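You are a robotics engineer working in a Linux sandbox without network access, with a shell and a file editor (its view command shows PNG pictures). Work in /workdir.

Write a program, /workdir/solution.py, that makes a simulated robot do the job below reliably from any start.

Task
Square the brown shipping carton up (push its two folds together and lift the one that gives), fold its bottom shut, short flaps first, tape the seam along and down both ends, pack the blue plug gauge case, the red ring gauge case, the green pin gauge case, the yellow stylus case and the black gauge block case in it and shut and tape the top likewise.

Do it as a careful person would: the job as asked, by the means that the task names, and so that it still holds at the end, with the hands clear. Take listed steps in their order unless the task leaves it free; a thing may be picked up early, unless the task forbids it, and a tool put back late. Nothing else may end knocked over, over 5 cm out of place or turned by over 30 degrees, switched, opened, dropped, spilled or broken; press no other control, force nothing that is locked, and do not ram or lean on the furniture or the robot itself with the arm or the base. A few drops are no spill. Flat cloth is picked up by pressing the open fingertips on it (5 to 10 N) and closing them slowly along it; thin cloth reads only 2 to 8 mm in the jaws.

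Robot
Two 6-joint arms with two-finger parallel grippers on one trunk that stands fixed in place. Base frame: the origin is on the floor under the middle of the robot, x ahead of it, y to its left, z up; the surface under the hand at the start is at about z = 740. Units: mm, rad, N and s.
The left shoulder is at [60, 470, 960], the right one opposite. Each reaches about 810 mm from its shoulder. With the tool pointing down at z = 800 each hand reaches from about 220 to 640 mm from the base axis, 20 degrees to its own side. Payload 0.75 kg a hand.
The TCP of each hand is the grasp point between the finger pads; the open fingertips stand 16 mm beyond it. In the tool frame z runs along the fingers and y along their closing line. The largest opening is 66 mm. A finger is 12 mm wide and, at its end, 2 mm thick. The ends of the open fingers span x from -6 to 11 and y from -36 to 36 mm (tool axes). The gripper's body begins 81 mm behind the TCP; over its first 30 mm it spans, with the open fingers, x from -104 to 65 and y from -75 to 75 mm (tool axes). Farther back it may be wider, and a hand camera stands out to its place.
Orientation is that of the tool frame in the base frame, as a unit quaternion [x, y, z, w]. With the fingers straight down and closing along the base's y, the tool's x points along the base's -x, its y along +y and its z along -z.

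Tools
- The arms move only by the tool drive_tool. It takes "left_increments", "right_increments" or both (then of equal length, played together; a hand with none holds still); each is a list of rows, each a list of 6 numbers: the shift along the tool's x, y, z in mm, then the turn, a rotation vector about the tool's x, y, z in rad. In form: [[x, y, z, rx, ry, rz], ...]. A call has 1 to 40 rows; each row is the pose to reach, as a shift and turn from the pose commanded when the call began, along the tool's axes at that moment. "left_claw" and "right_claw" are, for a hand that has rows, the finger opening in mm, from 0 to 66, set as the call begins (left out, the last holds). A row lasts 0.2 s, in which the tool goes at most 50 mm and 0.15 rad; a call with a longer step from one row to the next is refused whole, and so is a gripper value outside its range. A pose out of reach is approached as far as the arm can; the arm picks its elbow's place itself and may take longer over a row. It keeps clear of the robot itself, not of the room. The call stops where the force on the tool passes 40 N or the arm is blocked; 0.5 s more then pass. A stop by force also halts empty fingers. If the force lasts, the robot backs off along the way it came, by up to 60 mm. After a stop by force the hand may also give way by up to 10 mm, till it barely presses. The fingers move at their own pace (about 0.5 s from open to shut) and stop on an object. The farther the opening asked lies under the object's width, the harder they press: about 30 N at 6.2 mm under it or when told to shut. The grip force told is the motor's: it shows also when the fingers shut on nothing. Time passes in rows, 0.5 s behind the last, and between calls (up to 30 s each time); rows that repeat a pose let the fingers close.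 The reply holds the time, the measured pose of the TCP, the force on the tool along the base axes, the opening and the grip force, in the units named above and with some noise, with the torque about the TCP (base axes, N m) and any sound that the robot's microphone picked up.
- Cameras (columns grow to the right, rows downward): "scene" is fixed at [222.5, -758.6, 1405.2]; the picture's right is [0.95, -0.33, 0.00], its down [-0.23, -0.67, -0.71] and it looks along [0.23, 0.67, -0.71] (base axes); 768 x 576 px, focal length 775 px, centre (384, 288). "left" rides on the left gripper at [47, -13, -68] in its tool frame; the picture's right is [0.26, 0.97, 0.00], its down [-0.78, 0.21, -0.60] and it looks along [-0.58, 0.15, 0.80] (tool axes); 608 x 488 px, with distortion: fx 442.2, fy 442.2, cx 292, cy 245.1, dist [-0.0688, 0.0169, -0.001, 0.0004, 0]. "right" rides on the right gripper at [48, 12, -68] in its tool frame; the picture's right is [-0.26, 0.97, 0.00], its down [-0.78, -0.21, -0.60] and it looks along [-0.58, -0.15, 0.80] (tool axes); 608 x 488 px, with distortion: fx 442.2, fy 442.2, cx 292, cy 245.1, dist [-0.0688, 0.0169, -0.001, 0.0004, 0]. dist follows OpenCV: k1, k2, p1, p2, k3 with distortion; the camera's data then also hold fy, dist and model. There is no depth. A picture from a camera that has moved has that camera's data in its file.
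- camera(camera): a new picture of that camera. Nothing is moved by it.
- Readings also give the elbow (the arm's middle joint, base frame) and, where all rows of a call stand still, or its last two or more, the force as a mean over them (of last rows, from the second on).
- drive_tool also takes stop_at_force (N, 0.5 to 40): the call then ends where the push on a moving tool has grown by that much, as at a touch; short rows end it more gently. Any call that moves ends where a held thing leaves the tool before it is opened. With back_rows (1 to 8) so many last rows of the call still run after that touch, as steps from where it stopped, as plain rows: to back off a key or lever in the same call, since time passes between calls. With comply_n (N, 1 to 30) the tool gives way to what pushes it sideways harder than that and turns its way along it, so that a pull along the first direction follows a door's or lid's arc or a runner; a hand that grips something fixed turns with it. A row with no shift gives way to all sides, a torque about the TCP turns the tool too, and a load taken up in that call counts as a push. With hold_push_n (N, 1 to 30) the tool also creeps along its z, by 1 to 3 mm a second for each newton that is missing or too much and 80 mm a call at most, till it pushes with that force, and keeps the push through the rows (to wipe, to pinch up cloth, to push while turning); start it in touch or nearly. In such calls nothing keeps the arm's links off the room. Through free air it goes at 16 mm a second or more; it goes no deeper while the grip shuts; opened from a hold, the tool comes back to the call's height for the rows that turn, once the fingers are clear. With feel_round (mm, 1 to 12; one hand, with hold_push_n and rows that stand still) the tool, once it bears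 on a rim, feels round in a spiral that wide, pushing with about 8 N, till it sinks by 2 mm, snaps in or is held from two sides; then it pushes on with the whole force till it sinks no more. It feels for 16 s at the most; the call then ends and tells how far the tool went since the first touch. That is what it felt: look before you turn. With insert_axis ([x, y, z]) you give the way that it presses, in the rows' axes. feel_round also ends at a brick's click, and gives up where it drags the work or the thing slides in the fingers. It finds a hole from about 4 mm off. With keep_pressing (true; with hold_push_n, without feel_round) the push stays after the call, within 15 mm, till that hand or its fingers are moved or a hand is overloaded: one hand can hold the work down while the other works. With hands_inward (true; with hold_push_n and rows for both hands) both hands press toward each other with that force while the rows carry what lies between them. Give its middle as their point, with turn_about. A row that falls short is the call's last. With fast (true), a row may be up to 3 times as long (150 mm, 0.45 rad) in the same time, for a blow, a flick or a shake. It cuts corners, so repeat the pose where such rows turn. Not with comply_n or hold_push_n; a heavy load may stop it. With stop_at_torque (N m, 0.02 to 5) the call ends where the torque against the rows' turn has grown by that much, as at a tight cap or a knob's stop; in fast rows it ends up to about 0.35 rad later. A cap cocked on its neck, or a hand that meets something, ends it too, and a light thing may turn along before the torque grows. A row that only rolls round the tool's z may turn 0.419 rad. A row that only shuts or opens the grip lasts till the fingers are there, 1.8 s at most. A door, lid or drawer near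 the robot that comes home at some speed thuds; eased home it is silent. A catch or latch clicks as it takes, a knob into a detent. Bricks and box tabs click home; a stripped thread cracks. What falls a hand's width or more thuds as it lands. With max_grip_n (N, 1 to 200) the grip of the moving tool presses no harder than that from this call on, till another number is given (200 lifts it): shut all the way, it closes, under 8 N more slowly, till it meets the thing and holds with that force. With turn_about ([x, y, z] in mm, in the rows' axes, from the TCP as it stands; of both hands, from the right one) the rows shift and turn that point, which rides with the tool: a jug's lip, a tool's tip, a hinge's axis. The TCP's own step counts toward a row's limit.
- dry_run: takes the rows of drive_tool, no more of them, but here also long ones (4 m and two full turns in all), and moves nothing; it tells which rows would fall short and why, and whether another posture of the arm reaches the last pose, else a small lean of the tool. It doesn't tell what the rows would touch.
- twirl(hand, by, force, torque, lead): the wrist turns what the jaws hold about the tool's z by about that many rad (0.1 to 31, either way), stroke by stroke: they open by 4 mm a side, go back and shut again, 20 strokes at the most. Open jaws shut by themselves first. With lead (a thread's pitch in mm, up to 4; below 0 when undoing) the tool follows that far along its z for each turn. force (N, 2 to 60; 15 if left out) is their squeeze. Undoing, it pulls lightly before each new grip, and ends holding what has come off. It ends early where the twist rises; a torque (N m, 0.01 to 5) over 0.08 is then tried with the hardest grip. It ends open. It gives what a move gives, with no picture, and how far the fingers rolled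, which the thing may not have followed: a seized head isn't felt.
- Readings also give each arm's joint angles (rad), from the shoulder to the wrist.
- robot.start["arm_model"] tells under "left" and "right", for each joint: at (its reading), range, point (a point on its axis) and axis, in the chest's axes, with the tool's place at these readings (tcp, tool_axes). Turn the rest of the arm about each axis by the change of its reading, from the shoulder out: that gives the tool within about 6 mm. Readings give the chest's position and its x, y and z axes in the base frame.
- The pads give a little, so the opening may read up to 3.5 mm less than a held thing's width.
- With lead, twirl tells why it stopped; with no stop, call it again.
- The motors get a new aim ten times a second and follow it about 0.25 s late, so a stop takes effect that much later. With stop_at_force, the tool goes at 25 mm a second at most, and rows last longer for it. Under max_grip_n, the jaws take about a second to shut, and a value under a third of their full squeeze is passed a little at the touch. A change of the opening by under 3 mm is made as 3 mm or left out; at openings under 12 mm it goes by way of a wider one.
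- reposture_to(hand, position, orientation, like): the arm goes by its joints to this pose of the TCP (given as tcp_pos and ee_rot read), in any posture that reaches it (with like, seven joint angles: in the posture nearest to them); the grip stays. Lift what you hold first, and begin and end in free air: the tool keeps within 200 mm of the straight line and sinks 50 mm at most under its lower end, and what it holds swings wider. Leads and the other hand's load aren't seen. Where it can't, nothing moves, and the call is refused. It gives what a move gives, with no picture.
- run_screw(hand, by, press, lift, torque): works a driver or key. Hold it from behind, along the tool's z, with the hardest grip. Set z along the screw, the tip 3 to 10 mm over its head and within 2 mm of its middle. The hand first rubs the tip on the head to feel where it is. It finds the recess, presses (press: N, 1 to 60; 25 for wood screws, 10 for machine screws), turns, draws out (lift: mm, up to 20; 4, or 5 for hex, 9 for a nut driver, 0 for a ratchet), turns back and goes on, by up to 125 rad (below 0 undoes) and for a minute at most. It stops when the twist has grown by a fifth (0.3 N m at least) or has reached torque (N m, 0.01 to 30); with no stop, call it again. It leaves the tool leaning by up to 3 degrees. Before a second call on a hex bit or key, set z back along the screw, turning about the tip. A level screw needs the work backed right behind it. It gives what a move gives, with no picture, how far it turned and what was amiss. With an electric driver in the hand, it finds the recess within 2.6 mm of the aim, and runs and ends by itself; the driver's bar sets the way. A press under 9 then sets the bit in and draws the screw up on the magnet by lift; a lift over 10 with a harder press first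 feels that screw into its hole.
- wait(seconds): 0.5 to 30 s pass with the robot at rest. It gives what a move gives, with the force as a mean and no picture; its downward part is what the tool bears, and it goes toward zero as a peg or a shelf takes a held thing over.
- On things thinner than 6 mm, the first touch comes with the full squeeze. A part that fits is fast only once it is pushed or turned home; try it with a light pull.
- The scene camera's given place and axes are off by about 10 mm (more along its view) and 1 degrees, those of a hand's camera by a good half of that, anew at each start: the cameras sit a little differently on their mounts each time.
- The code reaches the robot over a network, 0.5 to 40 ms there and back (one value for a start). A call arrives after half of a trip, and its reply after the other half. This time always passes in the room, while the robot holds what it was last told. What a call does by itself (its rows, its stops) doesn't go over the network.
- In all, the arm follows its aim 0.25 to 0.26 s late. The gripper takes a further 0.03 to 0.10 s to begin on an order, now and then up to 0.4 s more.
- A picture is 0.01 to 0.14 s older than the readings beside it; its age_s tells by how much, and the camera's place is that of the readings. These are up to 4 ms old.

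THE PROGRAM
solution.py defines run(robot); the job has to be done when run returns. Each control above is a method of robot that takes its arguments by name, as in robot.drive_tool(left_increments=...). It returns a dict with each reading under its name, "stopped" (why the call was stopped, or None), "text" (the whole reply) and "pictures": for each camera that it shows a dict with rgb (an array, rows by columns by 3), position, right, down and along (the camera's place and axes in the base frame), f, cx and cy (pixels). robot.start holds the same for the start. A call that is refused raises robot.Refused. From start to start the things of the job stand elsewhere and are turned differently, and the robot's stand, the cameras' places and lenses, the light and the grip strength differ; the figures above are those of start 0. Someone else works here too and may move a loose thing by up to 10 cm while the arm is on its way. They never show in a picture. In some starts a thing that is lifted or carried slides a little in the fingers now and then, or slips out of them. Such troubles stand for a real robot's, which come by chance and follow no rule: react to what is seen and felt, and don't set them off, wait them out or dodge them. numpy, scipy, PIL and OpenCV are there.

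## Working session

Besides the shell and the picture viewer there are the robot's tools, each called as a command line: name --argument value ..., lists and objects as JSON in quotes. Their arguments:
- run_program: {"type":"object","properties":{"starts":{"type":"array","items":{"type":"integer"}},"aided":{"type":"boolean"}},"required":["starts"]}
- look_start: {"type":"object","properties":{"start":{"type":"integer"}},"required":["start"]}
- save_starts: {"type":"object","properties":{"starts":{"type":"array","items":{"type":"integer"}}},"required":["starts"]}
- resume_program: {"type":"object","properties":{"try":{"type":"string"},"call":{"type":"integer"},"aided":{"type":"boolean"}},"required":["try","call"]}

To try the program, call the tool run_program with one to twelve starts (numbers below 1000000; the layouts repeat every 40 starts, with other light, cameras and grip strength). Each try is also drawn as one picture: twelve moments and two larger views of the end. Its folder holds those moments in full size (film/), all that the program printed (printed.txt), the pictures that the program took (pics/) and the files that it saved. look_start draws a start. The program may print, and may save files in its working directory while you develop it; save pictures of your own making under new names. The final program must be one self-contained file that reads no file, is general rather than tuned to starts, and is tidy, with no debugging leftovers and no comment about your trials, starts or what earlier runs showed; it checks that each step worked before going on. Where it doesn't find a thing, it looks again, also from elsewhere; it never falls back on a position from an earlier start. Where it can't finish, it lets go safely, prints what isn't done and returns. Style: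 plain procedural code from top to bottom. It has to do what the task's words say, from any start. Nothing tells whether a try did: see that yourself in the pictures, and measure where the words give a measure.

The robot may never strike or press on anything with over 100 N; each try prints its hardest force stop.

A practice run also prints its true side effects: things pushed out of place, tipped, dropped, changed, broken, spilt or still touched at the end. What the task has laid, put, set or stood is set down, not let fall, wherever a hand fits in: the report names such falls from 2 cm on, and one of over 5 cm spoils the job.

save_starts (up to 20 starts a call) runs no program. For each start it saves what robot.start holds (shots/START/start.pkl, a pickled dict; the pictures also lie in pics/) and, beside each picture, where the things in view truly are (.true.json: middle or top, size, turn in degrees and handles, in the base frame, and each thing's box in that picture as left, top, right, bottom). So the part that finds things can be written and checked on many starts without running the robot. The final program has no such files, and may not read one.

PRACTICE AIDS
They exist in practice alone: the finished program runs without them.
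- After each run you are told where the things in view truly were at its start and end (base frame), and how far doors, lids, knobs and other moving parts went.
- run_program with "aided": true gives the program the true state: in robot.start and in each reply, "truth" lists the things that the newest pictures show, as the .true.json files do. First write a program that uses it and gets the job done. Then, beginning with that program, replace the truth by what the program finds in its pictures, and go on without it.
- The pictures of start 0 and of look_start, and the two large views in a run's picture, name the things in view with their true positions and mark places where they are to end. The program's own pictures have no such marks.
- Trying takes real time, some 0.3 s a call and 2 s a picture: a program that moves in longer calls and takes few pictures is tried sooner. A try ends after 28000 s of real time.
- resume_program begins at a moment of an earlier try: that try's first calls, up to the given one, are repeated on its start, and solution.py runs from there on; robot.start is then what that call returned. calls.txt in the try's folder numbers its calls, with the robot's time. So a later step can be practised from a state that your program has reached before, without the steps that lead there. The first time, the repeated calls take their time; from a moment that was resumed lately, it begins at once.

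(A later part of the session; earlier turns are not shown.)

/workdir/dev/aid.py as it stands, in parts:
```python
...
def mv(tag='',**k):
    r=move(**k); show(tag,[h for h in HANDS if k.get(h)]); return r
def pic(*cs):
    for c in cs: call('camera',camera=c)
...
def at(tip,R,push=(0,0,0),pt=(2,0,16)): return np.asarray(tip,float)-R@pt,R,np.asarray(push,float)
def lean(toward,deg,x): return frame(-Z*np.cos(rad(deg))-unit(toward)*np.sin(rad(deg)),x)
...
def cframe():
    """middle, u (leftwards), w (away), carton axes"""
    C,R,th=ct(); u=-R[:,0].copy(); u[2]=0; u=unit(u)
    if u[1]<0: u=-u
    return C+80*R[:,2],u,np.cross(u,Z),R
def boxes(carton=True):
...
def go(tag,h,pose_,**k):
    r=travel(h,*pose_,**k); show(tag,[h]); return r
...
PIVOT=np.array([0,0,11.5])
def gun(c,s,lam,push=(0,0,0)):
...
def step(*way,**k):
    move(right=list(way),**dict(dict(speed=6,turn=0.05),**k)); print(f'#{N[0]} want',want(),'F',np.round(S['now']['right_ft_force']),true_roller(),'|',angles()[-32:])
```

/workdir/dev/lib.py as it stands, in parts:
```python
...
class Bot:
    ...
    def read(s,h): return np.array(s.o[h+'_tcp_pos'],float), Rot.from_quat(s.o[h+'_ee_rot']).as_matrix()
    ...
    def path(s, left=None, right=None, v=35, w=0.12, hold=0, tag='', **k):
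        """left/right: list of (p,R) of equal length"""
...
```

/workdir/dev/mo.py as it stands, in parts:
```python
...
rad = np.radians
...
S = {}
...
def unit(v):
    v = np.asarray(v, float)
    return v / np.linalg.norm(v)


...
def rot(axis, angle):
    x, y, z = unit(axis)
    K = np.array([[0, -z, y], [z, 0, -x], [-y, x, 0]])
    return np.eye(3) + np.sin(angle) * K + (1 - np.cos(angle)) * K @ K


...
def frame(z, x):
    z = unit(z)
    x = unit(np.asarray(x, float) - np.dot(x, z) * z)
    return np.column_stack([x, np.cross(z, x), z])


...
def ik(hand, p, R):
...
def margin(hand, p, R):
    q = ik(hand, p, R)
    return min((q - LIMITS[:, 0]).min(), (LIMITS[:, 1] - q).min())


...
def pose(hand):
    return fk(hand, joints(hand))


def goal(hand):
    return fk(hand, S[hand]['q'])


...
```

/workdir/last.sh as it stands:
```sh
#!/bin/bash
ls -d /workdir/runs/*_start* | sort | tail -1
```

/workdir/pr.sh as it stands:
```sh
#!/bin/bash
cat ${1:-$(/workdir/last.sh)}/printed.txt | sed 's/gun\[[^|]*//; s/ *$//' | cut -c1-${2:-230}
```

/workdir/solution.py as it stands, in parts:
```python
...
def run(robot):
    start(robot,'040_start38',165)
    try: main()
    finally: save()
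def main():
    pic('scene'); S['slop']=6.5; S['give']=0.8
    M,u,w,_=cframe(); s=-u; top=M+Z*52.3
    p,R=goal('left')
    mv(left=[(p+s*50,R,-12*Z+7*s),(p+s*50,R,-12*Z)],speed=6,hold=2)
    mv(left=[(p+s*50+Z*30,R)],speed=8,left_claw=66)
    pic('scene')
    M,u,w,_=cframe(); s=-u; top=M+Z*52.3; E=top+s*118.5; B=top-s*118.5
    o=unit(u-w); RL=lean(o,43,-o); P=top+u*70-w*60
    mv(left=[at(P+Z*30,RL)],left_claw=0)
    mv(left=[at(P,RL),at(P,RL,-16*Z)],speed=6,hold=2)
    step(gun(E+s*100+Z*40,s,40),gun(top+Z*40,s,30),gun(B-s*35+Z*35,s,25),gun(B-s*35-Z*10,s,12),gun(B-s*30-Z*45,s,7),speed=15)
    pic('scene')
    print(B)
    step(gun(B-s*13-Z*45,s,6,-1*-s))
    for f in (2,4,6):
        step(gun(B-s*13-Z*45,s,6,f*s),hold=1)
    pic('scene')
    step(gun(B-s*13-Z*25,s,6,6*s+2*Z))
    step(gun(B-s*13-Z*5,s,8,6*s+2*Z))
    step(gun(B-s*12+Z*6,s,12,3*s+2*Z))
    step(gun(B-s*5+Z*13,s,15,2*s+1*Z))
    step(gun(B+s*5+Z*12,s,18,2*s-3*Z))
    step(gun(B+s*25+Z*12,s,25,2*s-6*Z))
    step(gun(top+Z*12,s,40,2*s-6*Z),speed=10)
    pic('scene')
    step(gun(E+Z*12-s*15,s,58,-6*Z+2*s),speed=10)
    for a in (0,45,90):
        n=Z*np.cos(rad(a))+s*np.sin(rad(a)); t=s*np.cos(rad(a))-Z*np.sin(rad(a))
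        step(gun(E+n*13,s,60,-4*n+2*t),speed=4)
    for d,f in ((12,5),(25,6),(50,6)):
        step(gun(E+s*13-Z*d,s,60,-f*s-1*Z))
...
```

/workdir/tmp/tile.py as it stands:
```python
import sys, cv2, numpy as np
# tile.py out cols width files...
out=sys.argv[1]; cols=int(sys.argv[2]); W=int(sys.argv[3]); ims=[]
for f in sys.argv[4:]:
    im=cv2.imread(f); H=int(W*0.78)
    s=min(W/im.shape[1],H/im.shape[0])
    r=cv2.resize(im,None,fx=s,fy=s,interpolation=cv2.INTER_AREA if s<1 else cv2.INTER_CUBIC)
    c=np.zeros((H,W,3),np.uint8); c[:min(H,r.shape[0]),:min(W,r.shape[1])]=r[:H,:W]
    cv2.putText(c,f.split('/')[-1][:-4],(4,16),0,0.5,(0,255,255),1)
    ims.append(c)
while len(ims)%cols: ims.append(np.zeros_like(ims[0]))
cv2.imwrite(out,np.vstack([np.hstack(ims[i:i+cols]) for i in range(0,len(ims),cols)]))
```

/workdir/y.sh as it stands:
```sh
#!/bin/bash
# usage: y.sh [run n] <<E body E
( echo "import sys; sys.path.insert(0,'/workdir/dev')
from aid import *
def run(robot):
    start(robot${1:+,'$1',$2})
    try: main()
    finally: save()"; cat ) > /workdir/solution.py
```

resume_program --try "040_start38" --call 165 --aided true

```text
start 38: the program crashed; ended at 585 s after 4 calls; force stops 0; side effects: rp gun is still touched; picture: runs/041_start38/film.png
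truly, at the start (base frame, mm): brown shipping carton middle [410.0, -100.0, 742.0], turned -90.0 degrees; blue plug gauge case middle [492.0, 206.0, 758.0], turned -90.0 degrees; brown shipping carton inside top [365.0, -100.0, 823.0], turned -90.0 degrees; red ring gauge case middle [512.0, 120.0, 759.0], turned -90.0 degrees; green pin gauge case middle [350.0, 120.0, 760.0], turned -90.0 degrees; yellow stylus case middle [365.0, 206.0, 757.0], turned -90.0 degrees; black gauge block case middle [430.0, 120.0, 758.0], turned -90.0 degrees; grey outgoing tray middle [430.0, 160.0, 748.0], turned -90.0 degrees; brown shipping carton left bottom flap middle [323.0, -65.0, 748.0], turned to 0.0 degrees (shut 90.0, open 0.0); brown shipping carton front bottom flap middle [319.0, -100.0, 742.0], turned to 0.0 degrees (shut 90.0, open 0.0); brown shipping carton left wall middle [410.0, -65.0, 748.0], turned to 2.0 degrees (shut 90.0, open 0.0); brown shipping carton back bottom flap middle [319.0, -260.0, 751.0], turned to 0.0 degrees (shut 90.0, open 0.0); brown shipping carton back wall middle [410.0, -260.0, 751.0], turned to 178.0 degrees (shut 90.0, open 0.0); brown shipping carton right bottom flap middle [323.0, -295.0, 745.0], turned to -0.0 degrees (shut 90.0, open 0.0); brown shipping carton left top flap middle [497.0, -65.0, 748.0], turned to 0.0 degrees (shut 90.0, open 0.0); brown shipping carton front top flap middle [501.0, -100.0, 742.0], turned to 0.0 degrees (shut 90.0, open 0.0)
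truly, at the end (base frame, mm): brown shipping carton middle [298.0, -168.0, 871.0], turned -93.0 degrees; blue plug gauge case middle [492.0, 206.0, 758.0], turned -90.0 degrees; brown shipping carton inside top [380.0, -173.0, 916.0], turned -93.0 degrees; red ring gauge case middle [512.0, 120.0, 759.0], turned -90.0 degrees; green pin gauge case middle [350.0, 120.0, 760.0], turned -90.0 degrees; yellow stylus case middle [365.0, 206.0, 757.0], turned -90.0 degrees; black gauge block case middle [430.0, 120.0, 758.0], turned -90.0 degrees; brown shipping carton left bottom flap middle [385.0, -95.0, 908.0], turned to 104.3 degrees (shut 90.0, open 0.0); brown shipping carton front bottom flap middle [339.0, -170.0, 921.0], turned to 91.2 degrees (shut 90.0, open 0.0); brown shipping carton back bottom flap middle [421.0, -175.0, 921.0], turned to 91.1 degrees (shut 90.0, open 0.0); brown shipping carton left wall middle [387.0, -56.0, 871.0], turned to 90.0 degrees (shut 90.0, open 0.0); brown shipping carton back wall middle [462.0, -177.0, 871.0], turned to 90.0 degrees (shut 90.0, open 0.0); brown shipping carton right bottom flap middle [375.0, -250.0, 908.0], turned to 104.9 degrees (shut 90.0, open 0.0); red tape gun middle [439.0, -523.0, 967.0], turned 88.0 degrees; brown shipping carton right wall middle [373.0, -289.0, 871.0], turned to 90.0 degrees (shut 90.0, open 0.0); brown shipping carton front top flap middle [298.0, -168.0, 780.0], turned to -0.4 degrees (shut 90.0, open 0.0)
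truly, parts that move: brown shipping carton left bottom flap turns from 90 (shut) to 0 (open) degrees: 0 at the start, 0 to 104.3 on the way, 104.3 at the end; brown shipping carton front bottom flap turns from 90 (shut) to 0 (open) degrees: 0 at the start, 0 to 91.2 on the way, 91.2 at the end; brown shipping carton left wall turns from 90 (shut) to 0 (open) degrees: 2 at the start, 2 to 90 on the way, 90 at the end; brown shipping carton back bottom flap turns from 90 (shut) to 0 (open) degrees: 0 at the start, 0 to 91.1 on the way, 91.1 at the end; brown shipping carton back wall turns from 90 (shut) to 0 (open) degrees: 178 at the start, 90 to 178 on the way, 90 at the end; brown shipping carton right bottom flap turns from 90 (shut) to 0 (open) degrees: -0 at the start, -0 to 105 on the way, 104.9 at the end; brown shipping carton left top flap turns from 90 (shut) to 0 (open) degrees: 0 at the start, 0 to 0 on the way, 0 at the end; brown shipping carton front top flap turns from 90 (shut) to 0 (open) degrees: 0 at the start, -0.4 to 0.3 on the way, -0.4 at the end
-5 -3  5] F[-5  4 13]  | BBF=91 FBF=91 LBF=104 LW=90 RBF=105 M[ 381 -175  871] r[ 0  0 -3]
#168  l[ 380 -130  951] e[-2 -1  0] F[-1  1 -3]  | BBF=91 FBF=91 LBF=104 LW=90 RBF=105 M[ 380 -173  871] r[ 0  0 -3]
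                                                                                                                                                                                                                                                                                                                                                                                                                                                                                                                                                                                                                                                                                                                                                                                                                                                                                                                                                                                                                                                                                                                                                                                                                                                                                                                                                                                                                                                                                                                                                            
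Traceback (most recent call last):
  File "solution.py", line 5, in run
    try: main()
         ~~~~^^
  File "solution.py", line 16, in main
    mv(left=[at(P+Z*30,RL)],left_claw=0)
    ~~^^^^^^^^^^^^^^^^^^^^^^^^^^^^^^^^^^
  File "/workdir/dev/aid.py", line 47, in mv
    r=move(**k); show(tag,[h for h in HANDS if k.get(h)]); return r
  File "/workdir/dev/mo.py", line 183, in move
    raise Trouble(f'the {h} arm cannot go there {Q.min(0).round(2)} {Q.max(0).round(2)}')
mo.Trouble: the left arm cannot go there [ 0.9  0.5  0.9 -0.5  0.6 -2.9] [1.2 0.8 1.3 0.6 0.9 3.1]
```

```bash
cd /workdir; ./pr.sh | sed 's/BBF.*M\[/M[/'; python3 tmp/tile.py tmp/a.png 3 600 $(ls $(./last.sh)/pics/*.png | tail -5)
```

```text
#167  l[ 376 -133  926] e[-5 -3  5] F[-5  4 13]  | M[ 381 -175  871] r[ 0  0 -3]
#168  l[ 380 -130  951] e[-2 -1  0] F[-1  1 -3]  | M[ 380 -173  871] r[ 0  0 -3]

Traceback (most recent call last):
  File "solution.py", line 5, in run
    try: main()
         ~~~~^^
  File "solution.py", line 16, in main
    mv(left=[at(P+Z*30,RL)],left_claw=0)
    ~~^^^^^^^^^^^^^^^^^^^^^^^^^^^^^^^^^^
  File "/workdir/dev/aid.py", line 47, in mv
    r=move(**k); show(tag,[h for h in HANDS if k.get(h)]); return r
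  File "/workdir/dev/mo.py", line 183, in move
    raise Trouble(f'the {h} arm cannot go there {Q.min(0).round(2)} {Q.max(0).round(2)}')
mo.Trouble: the left arm cannot go there [ 0.9  0.5  0.9 -0.5  0.6 -2.9] [1.2 0.8 1.3 0.6 0.9 3.1]
```

View /workdir/tmp/a.png

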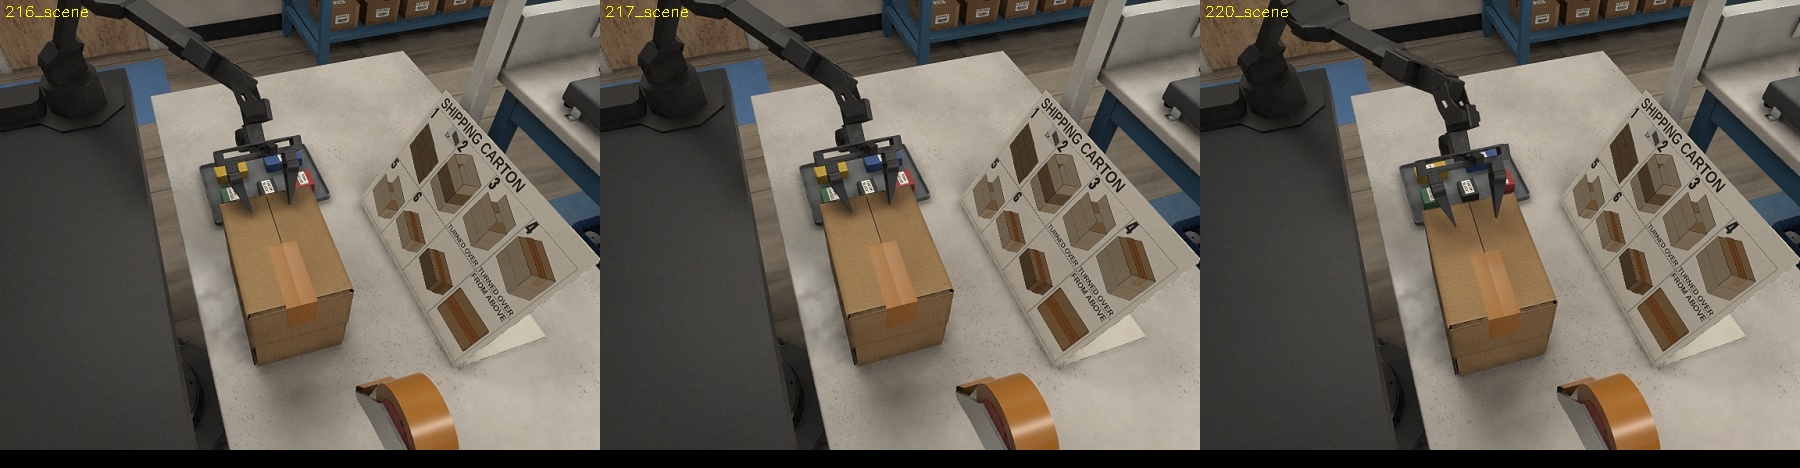

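```bash
cd /workdir; python3 - <<'E'
s=open('solution.py').read()
s=s.replace("'040_start38',165","'041_start38',169")
a=s.index("    p,R=goal('left')\n"); b=s.index("    M,u,w,_=cframe(); s=-u; top=M+Z*52.3; E")
s=s[:a]+s[b:]
s=s.replace("RL=lean(o,43,-o)","RL=lean(o,58,o); RL=rot(RL[:,2],rad(25))@RL; print(RL[:,0])")
s=s.replace("mv(left=[at(P+Z*30,RL)],left_claw=0)","mv(left=[at(P+Z*70,goal('left')[1])],left_claw=0); boxes(); S['things']['carton']=(M-Z*40,_,np.array([120,92,85.])); go('','left',at(P+Z*30,RL))")
open('solution.py','w').write(s)
E
python3 - <<'E'
import sys; sys.path.insert(0,'/workdir/dev')
from aid import *
u=Y;w=X;o=unit(u-w)
for sg in (1,-1):
    RL=lean(o,58,o); RL=rot(RL[:,2],rad(25*sg))@RL; print(sg,RL[:,0].round(2).tolist(), ik('left',*at([320,-100,925],RL)[:2]))
E
```

```text
1 [-0.04, 0.64, -0.77] [ 1.3  0.5  1.6 -1.4  0.4  1.2]
-1 [-0.64, 0.04, -0.77] [ 1.3  0.5  1.6 -1.4  0.4  2.1]
```

resume_program --try "041_start38" --call 169 --aided true

```text
start 38: the program crashed; ended at 608 s after 7 calls; force stops 0; side effects: rp carton front bottom is still touched; rp gun is still touched; picture: runs/042_start38/film.png
truly, at the start (base frame, mm): brown shipping carton middle [410.0, -100.0, 742.0], turned -90.0 degrees; blue plug gauge case middle [492.0, 206.0, 758.0], turned -90.0 degrees; brown shipping carton inside top [365.0, -100.0, 823.0], turned -90.0 degrees; red ring gauge case middle [512.0, 120.0, 759.0], turned -90.0 degrees; green pin gauge case middle [350.0, 120.0, 760.0], turned -90.0 degrees; yellow stylus case middle [365.0, 206.0, 757.0], turned -90.0 degrees; black gauge block case middle [430.0, 120.0, 758.0], turned -90.0 degrees; grey outgoing tray middle [430.0, 160.0, 748.0], turned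 -90.0 degrees; brown shipping carton left bottom flap middle [323.0, -65.0, 748.0], turned to 0.0 degrees (shut 90.0, open 0.0); brown shipping carton front bottom flap middle [319.0, -100.0, 742.0], turned to 0.0 degrees (shut 90.0, open 0.0); brown shipping carton left wall middle [410.0, -65.0, 748.0], turned to 2.0 degrees (shut 90.0, open 0.0); brown shipping carton back bottom flap middle [319.0, -260.0, 751.0], turned to 0.0 degrees (shut 90.0, open 0.0); brown shipping carton back wall middle [410.0, -260.0, 751.0], turned to 178.0 degrees (shut 90.0, open 0.0); brown shipping carton right bottom flap middle [323.0, -295.0, 745.0], turned to -0.0 degrees (shut 90.0, open 0.0); brown shipping carton left top flap middle [497.0, -65.0, 748.0], turned to 0.0 degrees (shut 90.0, open 0.0); brown shipping carton front top flap middle [501.0, -100.0, 742.0], turned to 0.0 degrees (shut 90.0, open 0.0)
truly, at the end (base frame, mm): brown shipping carton middle [297.0, -168.0, 871.0], turned -93.0 degrees; blue plug gauge case middle [492.0, 206.0, 758.0], turned -90.0 degrees; brown shipping carton inside top [379.0, -173.0, 916.0], turned -93.0 degrees; red ring gauge case middle [512.0, 120.0, 759.0], turned -90.0 degrees; green pin gauge case middle [350.0, 120.0, 760.0], turned -90.0 degrees; yellow stylus case middle [365.0, 206.0, 757.0], turned -90.0 degrees; brown shipping carton left bottom flap middle [383.0, -95.0, 908.0], turned to 104.3 degrees (shut 90.0, open 0.0); brown shipping carton front bottom flap middle [338.0, -170.0, 921.0], turned to 91.2 degrees (shut 90.0, open 0.0); brown shipping carton left wall middle [386.0, -56.0, 871.0], turned to 90.0 degrees (shut 90.0, open 0.0); brown shipping carton back bottom flap middle [420.0, -175.0, 921.0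], turned to 91.0 degrees (shut 90.0, open 0.0); red tape gun middle [389.0, 3.0, 1020.0], turned 83.0 degrees; brown shipping carton right bottom flap middle [374.0, -250.0, 908.0], turned to 104.9 degrees (shut 90.0, open 0.0); brown shipping carton front top flap middle [298.0, -168.0, 780.0], turned to 0.4 degrees (shut 90.0, open 0.0); brown shipping carton back wall middle [461.0, -177.0, 872.0], turned to 90.0 degrees (shut 90.0, open 0.0); brown shipping carton right wall middle [372.0, -289.0, 872.0], turned to 90.0 degrees (shut 90.0, open 0.0); brown shipping carton back top flap middle [460.0, -177.0, 780.0], turned to 0.3 degrees (shut 90.0, open 0.0)
truly, parts that move: brown shipping carton left bottom flap turns from 90 (shut) to 0 (open) degrees: 0 at the start, 0 to 104.3 on the way, 104.3 at the end; brown shipping carton front bottom flap turns from 90 (shut) to 0 (open) degrees: 0 at the start, 0 to 91.2 on the way, 91.2 at the end; brown shipping carton left wall turns from 90 (shut) to 0 (open) degrees: 2 at the start, 2 to 90 on the way, 90 at the end; brown shipping carton back bottom flap turns from 90 (shut) to 0 (open) degrees: 0 at the start, 0 to 91.1 on the way, 91 at the end; brown shipping carton back wall turns from 90 (shut) to 0 (open) degrees: 178 at the start, 90 to 178 on the way, 90 at the end; brown shipping carton right bottom flap turns from 90 (shut) to 0 (open) degrees: -0 at the start, -0 to 105 on the way, 104.9 at the end; brown shipping carton left top flap turns from 90 (shut) to 0 (open) degrees: 0 at the start, 0 to 0 on the way, 0 at the end; brown shipping carton front top flap turns from 90 (shut) to 0 (open) degrees: 0 at the start, -0.4 to 0.4 on the way, 0.4 at the end
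9 -173  871] r[ 0  0 -3]
[386.9 -54.3 923.4]
                                                                                                                                                                                                                                                                                                                                                                                                                                                                                                                                                                                                                                                                                                                                                                                                                                                                                                                                                                                                                                                                                                                                                                                                                                                                                                                                                                                                                                                                                                                                                            
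Traceback (most recent call last):
  File "solution.py", line 5, in run
    try: main()
         ~~~~^^
  File "solution.py", line 17, in main
    step(gun(B-s*13-Z*45,s,6,-1*-s))
    ~~~~^^^^^^^^^^^^^^^^^^^^^^^^^^^^
  File "/workdir/dev/aid.py", line 108, in step
    move(right=list(way),**dict(dict(speed=6,turn=0.05),**k)); print(f'#{N[0]} want',want(),'F',np.round(S['now']['right_ft_force']),true_roller(),'|',angles()[-32:])
    ~~~~^^^^^^^^^^^^^^^^^^^^^^^^^^^^^^^^^^^^^^^^^^^^^^^^^^^^^
  File "/workdir/dev/mo.py", line 183, in move
    raise Trouble(f'the {h} arm cannot go there {Q.min(0).round(2)} {Q.max(0).round(2)}')
mo.Trouble: the right arm cannot go there [ 1.   0.7  0.2 -0.4  1.8  0.9] [ 1.1  0.7  0.3 -0.3  2.   1. ]
```

```bash
cd /workdir; ./pr.sh | sed 's/BBF.*M\[/M[/'; python3 tmp/tile.py tmp/a.png 3 600 $(ls $(./last.sh)/pics/*.png | tail -5)
```

```text
[-0.   0.6 -0.8]
#171  l[ 326 -100  993] e[ 2 -1  0] F[ 5 -8  0]  | M[ 380 -173  871] r[ 0  0 -3]
#172  l[324 -99 952] e[ 0  0 -1] F[ 0 -2  2]  | M[ 380 -173  871] r[ 0  0 -3]
#173  l[ 324 -101  930] e[-1 -2  7] F[ 0 -1 23]  | M[ 380 -173  871] r[ 0  0 -3]
#175 want [389. -24. 878.] F [ -5.  -7. -10.] roller[387. -41. 876.] rock 6.8 [ 22. 250.   2.] w22.7 | 05 M[ 379 -173  871] r[ 0  0 -3]
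[386.9 -54.3 923.4]

Traceback (most recent call last):
  File "solution.py", line 5, in run
    try: main()
         ~~~~^^
  File "solution.py", line 17, in main
    step(gun(B-s*13-Z*45,s,6,-1*-s))
    ~~~~^^^^^^^^^^^^^^^^^^^^^^^^^^^^
  File "/workdir/dev/aid.py", line 108, in step
    move(right=list(way),**dict(dict(speed=6,turn=0.05),**k)); print(f'#{N[0]} want',want(),'F',np.round(S['now']['right_ft_force']),true_roller(),'|',angles()[-32:])
    ~~~~^^^^^^^^^^^^^^^^^^^^^^^^^^^^^^^^^^^^^^^^^^^^^^^^^^^^^
  File "/workdir/dev/mo.py", line 183, in move
    raise Trouble(f'the {h} arm cannot go there {Q.min(0).round(2)} {Q.max(0).round(2)}')
mo.Trouble: the right arm cannot go there [ 1.   0.7  0.2 -0.4  1.8  0.9] [ 1.1  0.7  0.3 -0.3  2.   1. ]
```

View /workdir/tmp/a.png

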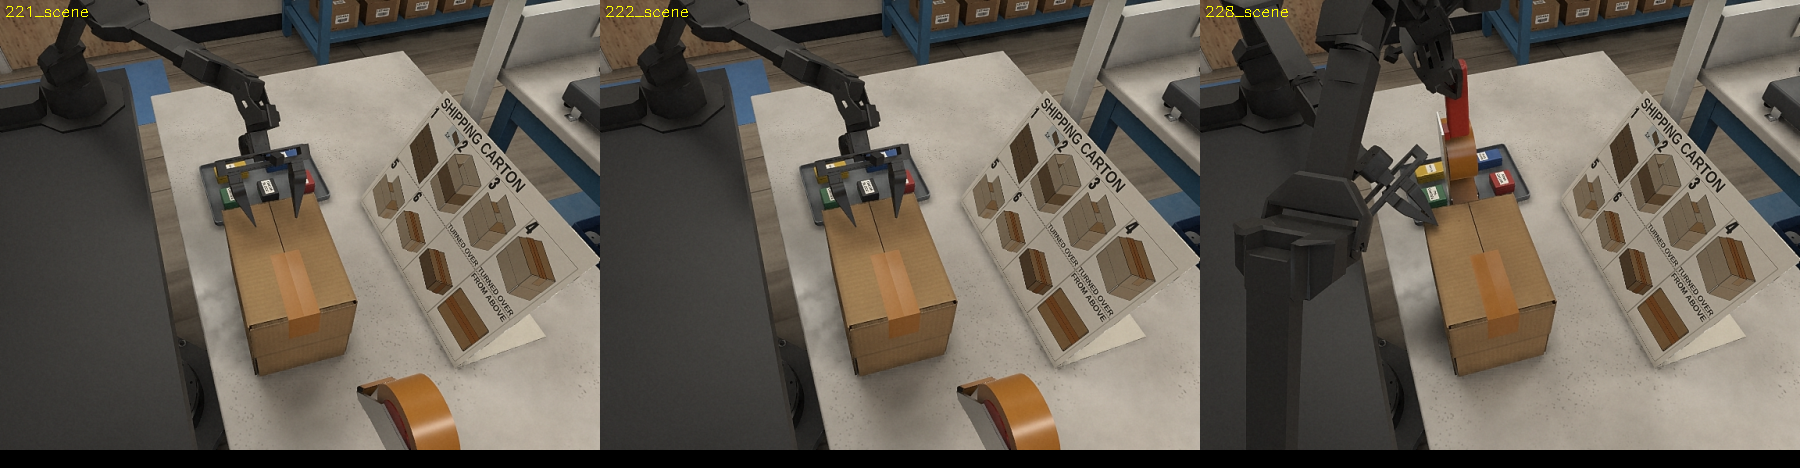

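```bash
cd /workdir; python3 - <<'E'
import sys; sys.path.insert(0,'/workdir/dev')
from aid import *
S['right']={}; S['slop']=6.5; S['give']=0.8
s=-Y
for beta in (22,30,38,45):
  S['gun']=(beta,250,0)
  for lam in (6,10,14):
    row=[]
    for xc in (380,430,480):
      yc=-100
      while margin('right',*gun([xc,yc+131,923-40],s,lam,6*s)[:2])<0.1 and yc>-400: yc-=5
      row.append(yc)
    print(beta,lam,row)
E
python3 - <<'E'
s=open('/workdir/solution.py').read()
s=s.replace("'041_start38',169","'042_start38',176")
a=s.index("    o=unit(u-w)"); b=s.index("    print(B)")
s=s[:a]+s[b:]
s=s.replace("Z*45,s,6,","Z*40,s,14,").replace("-1*-s","1*s").replace("Z*25,s,6,","Z*25,s,15,").replace("Z*5,s,8,","Z*5,s,18,").replace("Z*6,s,12,","Z*6,s,20,").replace("Z*13,s,15,","Z*13,s,22,").replace("Z*12,s,18,","Z*12,s,25,").replace("Z*12,s,25,2*s-6","Z*12,s,30,2*s-6")
open('/workdir/solution.py','w').write(s)
E
```

```text
22 6 [-205, -240, -285]
22 10 [-175, -210, -255]
22 14 [-140, -175, -220]
30 6 [-180, -210, -245]
30 10 [-150, -180, -215]
30 14 [-115, -145, -185]
38 6 [-155, -180, -210]
38 10 [-125, -150, -180]
38 14 [-100, -120, -150]
45 6 [-135, -155, -185]
45 10 [-110, -130, -155]
45 14 [-100, -100, -125]
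```

resume_program --try "042_start38" --call 176 --aided true

```text
start 38: the program ran to its end; ended at 652 s after 29 calls; force stops 0; side effects: rp gun is still touched; picture: runs/043_start38/film.png
truly, at the start (base frame, mm): brown shipping carton middle [410.0, -100.0, 742.0], turned -90.0 degrees; blue plug gauge case middle [492.0, 206.0, 758.0], turned -90.0 degrees; brown shipping carton inside top [365.0, -100.0, 823.0], turned -90.0 degrees; red ring gauge case middle [512.0, 120.0, 759.0], turned -90.0 degrees; green pin gauge case middle [350.0, 120.0, 760.0], turned -90.0 degrees; yellow stylus case middle [365.0, 206.0, 757.0], turned -90.0 degrees; black gauge block case middle [430.0, 120.0, 758.0], turned -90.0 degrees; grey outgoing tray middle [430.0, 160.0, 748.0], turned -90.0 degrees; brown shipping carton left bottom flap middle [323.0, -65.0, 748.0], turned to 0.0 degrees (shut 90.0, open 0.0); brown shipping carton front bottom flap middle [319.0, -100.0, 742.0], turned to 0.0 degrees (shut 90.0, open 0.0); brown shipping carton left wall middle [410.0, -65.0, 748.0], turned to 2.0 degrees (shut 90.0, open 0.0); brown shipping carton back bottom flap middle [319.0, -260.0, 751.0], turned to 0.0 degrees (shut 90.0, open 0.0); brown shipping carton back wall middle [410.0, -260.0, 751.0], turned to 178.0 degrees (shut 90.0, open 0.0); brown shipping carton right bottom flap middle [323.0, -295.0, 745.0], turned to -0.0 degrees (shut 90.0, open 0.0); brown shipping carton left top flap middle [497.0, -65.0, 748.0], turned to 0.0 degrees (shut 90.0, open 0.0); brown shipping carton front top flap middle [501.0, -100.0, 742.0], turned to 0.0 degrees (shut 90.0, open 0.0)
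truly, at the end (base frame, mm): brown shipping carton middle [294.0, -178.0, 871.0], turned -93.0 degrees; blue plug gauge case middle [492.0, 206.0, 758.0], turned -90.0 degrees; brown shipping carton inside top [376.0, -183.0, 916.0], turned -93.0 degrees; red ring gauge case middle [512.0, 120.0, 759.0], turned -90.0 degrees; green pin gauge case middle [350.0, 120.0, 760.0], turned -90.0 degrees; yellow stylus case middle [365.0, 206.0, 757.0], turned -90.0 degrees; black gauge block case middle [430.0, 120.0, 758.0], turned -90.0 degrees; red tape gun middle [431.0, -538.0, 966.0], turned 85.0 degrees; brown shipping carton left wall middle [383.0, -66.0, 871.0], turned to 90.0 degrees (shut 90.0, open 0.0); brown shipping carton left bottom flap middle [381.0, -105.0, 908.0], turned to 104.4 degrees (shut 90.0, open 0.0); yellow polishing cloth middle [401.0, -733.0, 759.0], its own corners [[345.0, -735.0, 741.0], [400.0, -815.0, 741.0], [451.0, -812.0, 745.0], [390.0, -594.0, 741.0]], 27% lying open; brown shipping carton front bottom flap middle [335.0, -180.0, 921.0], turned to 91.2 degrees (shut 90.0, open 0.0); brown shipping carton left top flap middle [383.0, -66.0, 784.0], turned to 0.4 degrees (shut 90.0, open 0.0); brown shipping carton back bottom flap middle [417.0, -185.0, 921.0], turned to 90.9 degrees (shut 90.0, open 0.0); brown shipping carton back wall middle [458.0, -187.0, 871.0], turned to 90.0 degrees (shut 90.0, open 0.0); grey outgoing tray middle [430.0, 160.0, 748.0], turned -90.0 degrees
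truly, parts that move: brown shipping carton left bottom flap turns from 90 (shut) to 0 (open) degrees: 0 at the start, 0 to 104.4 on the way, 104.4 at the end; brown shipping carton front bottom flap turns from 90 (shut) to 0 (open) degrees: 0 at the start, 0 to 91.2 on the way, 91.2 at the end; brown shipping carton left wall turns from 90 (shut) to 0 (open) degrees: 2 at the start, 2 to 90 on the way, 90 at the end; brown shipping carton back bottom flap turns from 90 (shut) to 0 (open) degrees: 0 at the start, 0 to 91.1 on the way, 90.9 at the end; brown shipping carton back wall turns from 90 (shut) to 0 (open) degrees: 178 at the start, 90 to 178 on the way, 90 at the end; brown shipping carton right bottom flap turns from 90 (shut) to 0 (open) degrees: -0 at the start, -0 to 105 on the way, 104.8 at the end; brown shipping carton left top flap turns from 90 (shut) to 0 (open) degrees: 0 at the start, 0 to 0.4 on the way, 0.4 at the end; brown shipping carton front top flap turns from 90 (shut) to 0 (open) degrees: 0 at the start, -0.4 to 1 on the way, 1 at the end
 rip
#197 want [ 371. -304.  874.] F [ 1. -0.  3.] roller[ 378. -265.  932.] rock -5.2 [ 21. 251.   2.] w22.7 | 05 M[ 378 -173  871] r[ 0  0 -3]
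   >> 198 heard rip
#198 want [ 371. -304.  874.] F [-1. -1.  2.] roller[ 383. -242.  933.] rock -6.0 [ 21. 252.   2.] w23.0 | 05 M[ 378 -173  871] r[ 0  0 -3]
#199 want [ 371. -304.  874.] F [ 0. -2.  6.] roller[ 387. -227.  933.] rock -6.0 [ 21. 251.   2.] w23.2 | 05 M[ 378 -173  871] r[ 0  0 -3]
   >> 200 heard rip
#200 want [ 369. -351.  874.] F [-4.  4.  3.] roller[ 381. -264.  933.] rock -11.4 [ 22. 251.   1.] w28.4 | 05 M[ 378 -173  871] r[ 0  0 -3]
   >> 201 heard rip, snap
#201 want [ 435. -425.  874.] F [-3.  6. -4.] roller[ 441. -424.  868.] rock 7.4 [ 21. 252.   2.] w23.0 | 05 M[ 378 -173  871] r[ 0  0 -3]
#202  l[323 -99 962] e[-1  0 -1] F[ 0  1 -3]  | BBF=91 FBF=91 LBF=104 LW=90 RBF=105 M[ 376 -183  871] r[ 0  0 -3]
#203  l[370  49 986] e[ 2  0 -1] F[-1  0 -3]  | BBF=91 FBF=91 LBF=104 LW=90 RBF=105 M[ 376 -183  871] r[ 0  0 -3]
```

```bash
cd /workdir; ./pr.sh | sed 's/BBF.*M\[/M[/'; python3 tmp/tile.py tmp/a.png 2 600 $(ls $(./last.sh)/pics/*.png | tail -4)
```

```text
[385.8 -54.2 923.5]
#178 want [387. -41. 884.] F [ 6. 12.  1.] roller[384. -45. 877.] rock -1.0 [ 23. 251.   1.] w21.9 | 05 M[ 379 -172  871] r[ 0  0 -3]
#179 want [387. -41. 884.] F [ -6.  -5. -11.] roller[386. -44. 879.] rock -4.9 [ 22. 252.   1.] w22.7 | 05 M[ 378 -172  871] r[ 0  0 -3]
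   >> 180 heard rip
#180 want [387. -41. 884.] F [ -6.  -5. -11.] roller[388. -44. 879.] rock -5.9 [ 22. 252.   1.] w23.0 | 05 M[ 378 -172  871] r[ 0  0 -3]
#181 want [387. -41. 884.] F [ -6.  -4. -11.] roller[388. -44. 879.] rock -6.5 [ 22. 252.   0.] w23.2 | 05 M[ 378 -172  871] r[ 0  0 -3]
   >> 183 heard rip
#183 want [387. -41. 899.] F [-2.  2. -9.] roller[389. -44. 889.] rock -6.9 [ 22. 253.   1.] w23.2 | 05 M[ 378 -172  871] r[ 0  0 -3]
   >> 184 heard rip
#184 want [387. -41. 919.] F [ 6. 15.  3.] roller[390. -46. 914.] rock -6.3 [ 22. 252.   1.] w23.2 | 05 M[ 378 -172  871] r[ 0  0 -3]
#185 want [386. -42. 930.] F [4. 7. 2.] roller[394. -49. 928.] rock -5.7 [ 22. 253.   1.] w22.7 | 05 M[ 378 -172  871] r[ 0  0 -3]
#186 want [386. -49. 937.] F [6. 9. 3.] roller[390. -56. 932.] rock -3.9 [ 22. 253.   1.] w22.4 | 05 M[ 378 -172  871] r[ 0  0 -3]
   >> 187 heard rip
#187 want [385. -59. 936.] F [5. 9. 6.] roller[390. -58. 932.] rock -5.6 [ 22. 254.   0.] w23.0 | 05 M[ 378 -172  871] r[ 0  0 -3]
   >> 188 heard rip
#188 want [384. -79. 936.] F [ 4.  5. 10.] roller[391. -81. 934.] rock -6.1 [ 22. 254.   1.] w23.0 | 05 M[ 378 -172  871] r[ 0  0 -3]
   >> 189 heard rip, rip
#189 want [ 379. -173.  936.] F [4. 4. 9.] roller[ 384. -171.  933.] rock -6.0 [ 22. 254.   1.] w23.2 | 05 M[ 378 -172  871] r[ 0  0 -3]
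   >> 191 heard rip, rip, rip
#191 want [ 373. -276.  936.] F [0. 2. 6.] roller[ 379. -270.  934.] rock -7.1 [ 22. 255.   1.] w24.0 | 05 M[ 378 -173  871] r[ 0  0 -3]
#192 want [ 372. -291.  937.] F [-4.  3.  0.] roller[ 379. -287.  933.] rock -6.4 [ 21. 255.   2.] w23.5 | 05 M[ 378 -173  871] r[ 0  0 -3]
#193 want [ 372. -300.  933.] F [-2.  2. -1.] roller[ 375. -297.  928.] rock -5.3 [ 22. 255.   1.] w22.7 | 05 M[ 378 -173  871] r[ 0  0 -3]
#194 want [ 371. -304.  924.] F [ 1.  0. -2.] roller[ 375. -287.  932.] rock 2.9 [ 21. 254.   1.] w21.9 | 05 M[ 378 -173  871] r[ 0  0 -3]
#195 want [ 371. -304.  912.] F [ 0. -1.  1.] roller[ 376. -282.  932.] rock 2.9 [ 21. 253.   1.] w21.9 | 05 M[ 378 -173  871] r[ 0  0 -3]
#196 want [ 371. -304.  899.] F [ 0. -1.  4.] roller[ 375. -274.  933.] rock 0.3 [ 22. 253.   1.] w21.9 | 05 M[ 378 -173  871] r[ 0  0 -3]
   >> 197 heard rip
#197 want [ 371. -304.  874.] F [ 1. -0.  3.] roller[ 378. -265.  932.] rock -5.2 [ 21. 251.   2.] w22.7 | 05 M[ 378 -173  871] r[ 0  0 -3]
   >> 198 heard rip
#198 want [ 371. -304.  874.] F [-1. -1.  2.] roller[ 383. -242.  933.] rock -6.0 [ 21. 252.   2.] w23.0 | 05 M[ 378 -173  871] r[ 0  0 -3]
#199 want [ 371. -304.  874.] F [ 0. -2.  6.] roller[ 387. -227.  933.] rock -6.0 [ 21. 251.   2.] w23.2 | 05 M[ 378 -173  871] r[ 0  0 -3]
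   >> 200 heard rip
#200 want [ 369. -351.  874.] F [-4.  4.  3.] roller[ 381. -264.  933.] rock -11.4 [ 22. 251.   1.] w28.4 | 05 M[ 378 -173  871] r[ 0  0 -3]
   >> 201 heard rip, snap
#201 want [ 435. -425.  874.] F [-3.  6. -4.] roller[ 441. -424.  868.] rock 7.4 [ 21. 252.   2.] w23.0 | 05 M[ 378 -173  871] r[ 0  0 -3]
#202  l[323 -99 962] e[-1  0 -1] F[ 0  1 -3]  | M[ 376 -183  871] r[ 0  0 -3]
#203  l[370  49 986] e[ 2  0 -1] F[-1  0 -3]  | M[ 376 -183  871] r[ 0  0 -3]
```

View /workdir/tmp/a.png

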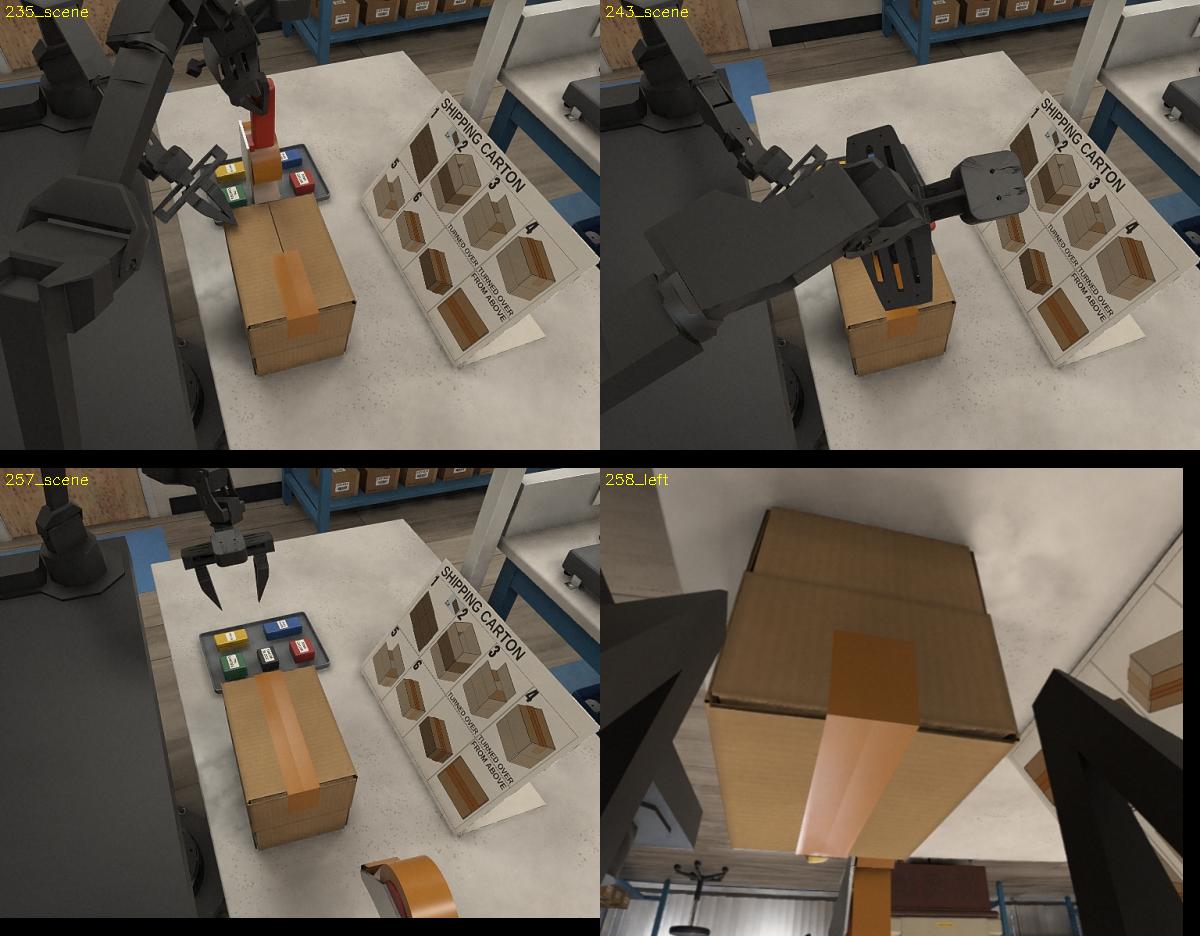

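```bash
cd /workdir
tail -1 runs/043_start38/calls.txt
./y.sh 043_start38 205 <<'E'
def main():
    pic('scene')
    M,u,w,_=cframe(); boxes(); S['things']['carton']=(M-Z*40,_,np.array([120,92,85.]))
    s=-Y; Nn=np.array([590,-520,740.])
    step(gun(Nn+Z*150-X*60,s,30),gun(Nn+Z*60-X*30,s,7),speed=15)
    print(pose('right')[1].round(2).tolist())
    P0=pose('right')[0]+pose('right')[1]@PIVOT; print(P0)
    S['right']['load']=(2,PIVOT)
    way=[]
    for g in (0,15,30,45,60,75,90):
        a=rad(g); P=np.array([595,-487,740.])-260*(np.sin(a)*X-np.cos(a)*Z)+29*(np.cos(a)*X+np.sin(a)*Z)*min(1,g/15)
        t=rad(25-15*g/90); R=frame(-Z*np.cos(t)+X*np.sin(t),-X)
        if g==0: step((P-R@PIVOT+Z*25-X*10,R)); continue
        step((P-R@PIVOT,R),speed=10)
    S['right'].update(load=None,tip=np.array([2.,0,16]))
    mv(right=[goal('right')],right_claw=50,hold=3)
    p,R=goal('right'); mv(right=[(p+Z*100,R)])
    print(T['red tape gun']['centre'],T['red tape gun']['yaw'])
    pic('scene')
    M,u,w,_=cframe(); A=M-Z*12
    def tool(h,pitch,roll):
        o=u if h=='left' else -u
        return rot(np.cross(o,Z),rad(pitch))@rot(u,rad(roll))@frame(-o,Z)
    def both(A,pitch,roll,f,gap=0):
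        return {h:at(A+o*(118.5+gap),tool(h,pitch,roll),-o*f,(3,0,16)) for h,o in(('left',u),('right',-u))}
    for sg in (1,-1):
        print(sg,[[round(margin(h,*both(A+Z*90,0,sg*r,0)[h][:2]),2) for r in(0,45,90,135,180)] for h in HANDS])
E
```

```text
205 651.7 s camera
```

resume_program --try "043_start38" --call 205 --aided true

```text
start 38: the program ran to its end; ended at 673 s after 12 calls; force stops 0; side effects: none; picture: runs/044_start38/film.png
truly, at the start (base frame, mm): brown shipping carton middle [410.0, -100.0, 742.0], turned -90.0 degrees; blue plug gauge case middle [492.0, 206.0, 758.0], turned -90.0 degrees; brown shipping carton inside top [365.0, -100.0, 823.0], turned -90.0 degrees; red ring gauge case middle [512.0, 120.0, 759.0], turned -90.0 degrees; green pin gauge case middle [350.0, 120.0, 760.0], turned -90.0 degrees; yellow stylus case middle [365.0, 206.0, 757.0], turned -90.0 degrees; black gauge block case middle [430.0, 120.0, 758.0], turned -90.0 degrees; grey outgoing tray middle [430.0, 160.0, 748.0], turned -90.0 degrees; brown shipping carton left bottom flap middle [323.0, -65.0, 748.0], turned to 0.0 degrees (shut 90.0, open 0.0); brown shipping carton front bottom flap middle [319.0, -100.0, 742.0], turned to 0.0 degrees (shut 90.0, open 0.0); brown shipping carton left wall middle [410.0, -65.0, 748.0], turned to 2.0 degrees (shut 90.0, open 0.0); brown shipping carton back bottom flap middle [319.0, -260.0, 751.0], turned to 0.0 degrees (shut 90.0, open 0.0); brown shipping carton back wall middle [410.0, -260.0, 751.0], turned to 178.0 degrees (shut 90.0, open 0.0); brown shipping carton right bottom flap middle [323.0, -295.0, 745.0], turned to -0.0 degrees (shut 90.0, open 0.0); brown shipping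 carton left top flap middle [497.0, -65.0, 748.0], turned to 0.0 degrees (shut 90.0, open 0.0); brown shipping carton front top flap middle [501.0, -100.0, 742.0], turned to 0.0 degrees (shut 90.0, open 0.0)
truly, at the end (base frame, mm): brown shipping carton middle [294.0, -178.0, 871.0], turned -93.0 degrees; blue plug gauge case middle [492.0, 206.0, 758.0], turned -90.0 degrees; brown shipping carton inside top [376.0, -183.0, 916.0], turned -93.0 degrees; red ring gauge case middle [512.0, 120.0, 759.0], turned -90.0 degrees; green pin gauge case middle [350.0, 120.0, 760.0], turned -90.0 degrees; yellow stylus case middle [365.0, 206.0, 757.0], turned -90.0 degrees; black gauge block case middle [430.0, 120.0, 758.0], turned -90.0 degrees; red tape gun middle [424.0, -474.0, 769.0], turned 0.0 degrees; brown shipping carton left wall middle [383.0, -66.0, 871.0], turned to 90.0 degrees (shut 90.0, open 0.0); brown shipping carton left bottom flap middle [381.0, -105.0, 908.0], turned to 104.4 degrees (shut 90.0, open 0.0); brown shipping carton right wall middle [369.0, -299.0, 871.0], turned to 90.0 degrees (shut 90.0, open 0.0); brown shipping carton right top flap middle [369.0, -299.0, 784.0], turned to 0.4 degrees (shut 90.0, open 0.0); brown shipping carton right bottom flap middle [371.0, -260.0, 908.0], turned to 104.8 degrees (shut 90.0, open 0.0); brown shipping carton front bottom flap middle [335.0, -180.0, 921.0], turned to 91.2 degrees (shut 90.0, open 0.0); brown shipping carton left top flap middle [383.0, -66.0, 784.0], turned to 0.4 degrees (shut 90.0, open 0.0); brown shipping carton back bottom flap middle [417.0, -185.0, 921.0], turned to 90.9 degrees (shut 90.0, open 0.0)
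truly, parts that move: brown shipping carton left bottom flap turns from 90 (shut) to 0 (open) degrees: 0 at the start, 0 to 104.4 on the way, 104.4 at the end; brown shipping carton front bottom flap turns from 90 (shut) to 0 (open) degrees: 0 at the start, 0 to 91.2 on the way, 91.2 at the end; brown shipping carton left wall turns from 90 (shut) to 0 (open) degrees: 2 at the start, 2 to 90 on the way, 90 at the end; brown shipping carton back bottom flap turns from 90 (shut) to 0 (open) degrees: 0 at the start, 0 to 91 on the way, 90.9 at the end; brown shipping carton back wall turns from 90 (shut) to 0 (open) degrees: 178 at the start, 90 to 178 on the way, 90 at the end; brown shipping carton right bottom flap turns from 90 (shut) to 0 (open) degrees: -0 at the start, -0 to 104.9 on the way, 104.8 at the end; brown shipping carton left top flap turns from 90 (shut) to 0 (open) degrees: 0 at the start, 0 to 0.4 on the way, 0.4 at the end; brown shipping carton front top flap turns from 90 (shut) to 0 (open) degrees: 0 at the start, 0 to 1 on the way, 1 at the end
 1.] roller[ 571. -541.  764.] rock 4.4 [-36. 232. -10.] w22.7 | 05 M[ 376 -183  871] r[ 0  0 -3]
#213 want [ 306. -534.  593.] F [ 1. -2.  1.] roller[ 573. -528.  770.] rock 1.2 [-58. 232. -10.] w21.9 | 05 M[ 376 -183  871] r[ 0  0 -3]
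#214 want [ 279. -534.  529.] F [1. 0. 2.] roller[ 565. -523.  770.] rock 0.2 [-77. 230. -11.] w21.9 | 90 M[ 376 -183  871] r[ 0  0 -3]
#215  r[ 333 -488  763] e[-1 -1 -1] F[1 1 2]  | BBF=91 FBF=91 LBF=104 LW=90 M[ 376 -183  871] r[ 0  0 -3]
#216  r[ 333 -490  862] e[ 0 -3 -2] F[ 0 -1 -4]  | BBF=91 FBF=91 LBF=104 LW=90 RBF=105 M[ 376 -183  871] r[ 0  0 -3]
[424.0, -474.0, 769.0] 0.0
1 [[np.float64(0.48), np.float64(0.48), np.float64(0.49), np.float64(-0.06), np.float64(0.49)], [np.float64(0.55), np.float64(0.55), np.float64(0.55), np.float64(0.18), np.float64(0.33)]]
-1 [[np.float64(0.48), np.float64(0.48), np.float64(0.48), np.float64(0.49), np.float64(0.49)], [np.float64(0.55), np.float64(0.55), np.float64(0.55), np.float64(0.55), np.float64(0.33)]]
```

```bash
cd /workdir; ./pr.sh | sed 's/BBF.*M\[/M[/'
```

```text
#207 want [ 560. -520.  800.] F [10. -3. -2.] roller[ 567. -535.  795.] rock 6.7 [ 21. 252.   1.] w23.0 | 05 M[ 376 -182  871] r[ 0  0 -3]
[[-0.92, 0.0, 0.38], [0.07, 0.98, 0.17], [-0.37, 0.18, -0.91]]
[ 560.5 -518.3 1048.6]
#208 want [ 593. -534.  779.] F [ 1. -0. -1.] roller[ 594. -537.  772.] rock 3.5 [ 22. 252.   0.] w22.1 | 90 M[ 376 -182  871] r[ 0  0 -3]
#209 want [ 553. -534.  752.] F [9. 0. 3.] roller[ 561. -538.  753.] rock 3.8 [ 22. 253.   1.] w21.9 | 90 M[ 376 -182  871] r[ 0  0 -3]
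#210 want [ 477. -534.  734.] F [ 5.  2. 11.] roller[ 530. -555.  756.] rock 7.6 [ 15. 251.   1.] w23.0 | 05 M[ 376 -182  871] r[ 0  0 -3]
#211 want [ 408. -534.  699.] F [-2.  1. 22.] roller[ 532. -559.  758.] rock 8.1 [ -0. 238.  -5.] w24.0 | 05 M[ 376 -183  871] r[ 0  0 -3]
#212 want [ 350. -534.  651.] F [ 3. -1.  1.] roller[ 571. -541.  764.] rock 4.4 [-36. 232. -10.] w22.7 | 05 M[ 376 -183  871] r[ 0  0 -3]
#213 want [ 306. -534.  593.] F [ 1. -2.  1.] roller[ 573. -528.  770.] rock 1.2 [-58. 232. -10.] w21.9 | 05 M[ 376 -183  871] r[ 0  0 -3]
#214 want [ 279. -534.  529.] F [1. 0. 2.] roller[ 565. -523.  770.] rock 0.2 [-77. 230. -11.] w21.9 | 90 M[ 376 -183  871] r[ 0  0 -3]
#215  r[ 333 -488  763] e[-1 -1 -1] F[1 1 2]  | M[ 376 -183  871] r[ 0  0 -3]
#216  r[ 333 -490  862] e[ 0 -3 -2] F[ 0 -1 -4]  | M[ 376 -183  871] r[ 0  0 -3]
[424.0, -474.0, 769.0] 0.0
1 [[np.float64(0.48), np.float64(0.48), np.float64(0.49), np.float64(-0.06), np.float64(0.49)], [np.float64(0.55), np.float64(0.55), np.float64(0.55), np.float64(0.18), np.float64(0.33)]]
-1 [[np.float64(0.48), np.float64(0.48), np.float64(0.48), np.float64(0.49), np.float64(0.49)], [np.float64(0.55), np.float64(0.55), np.float64(0.55), np.float64(0.55), np.float64(0.33)]]
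```

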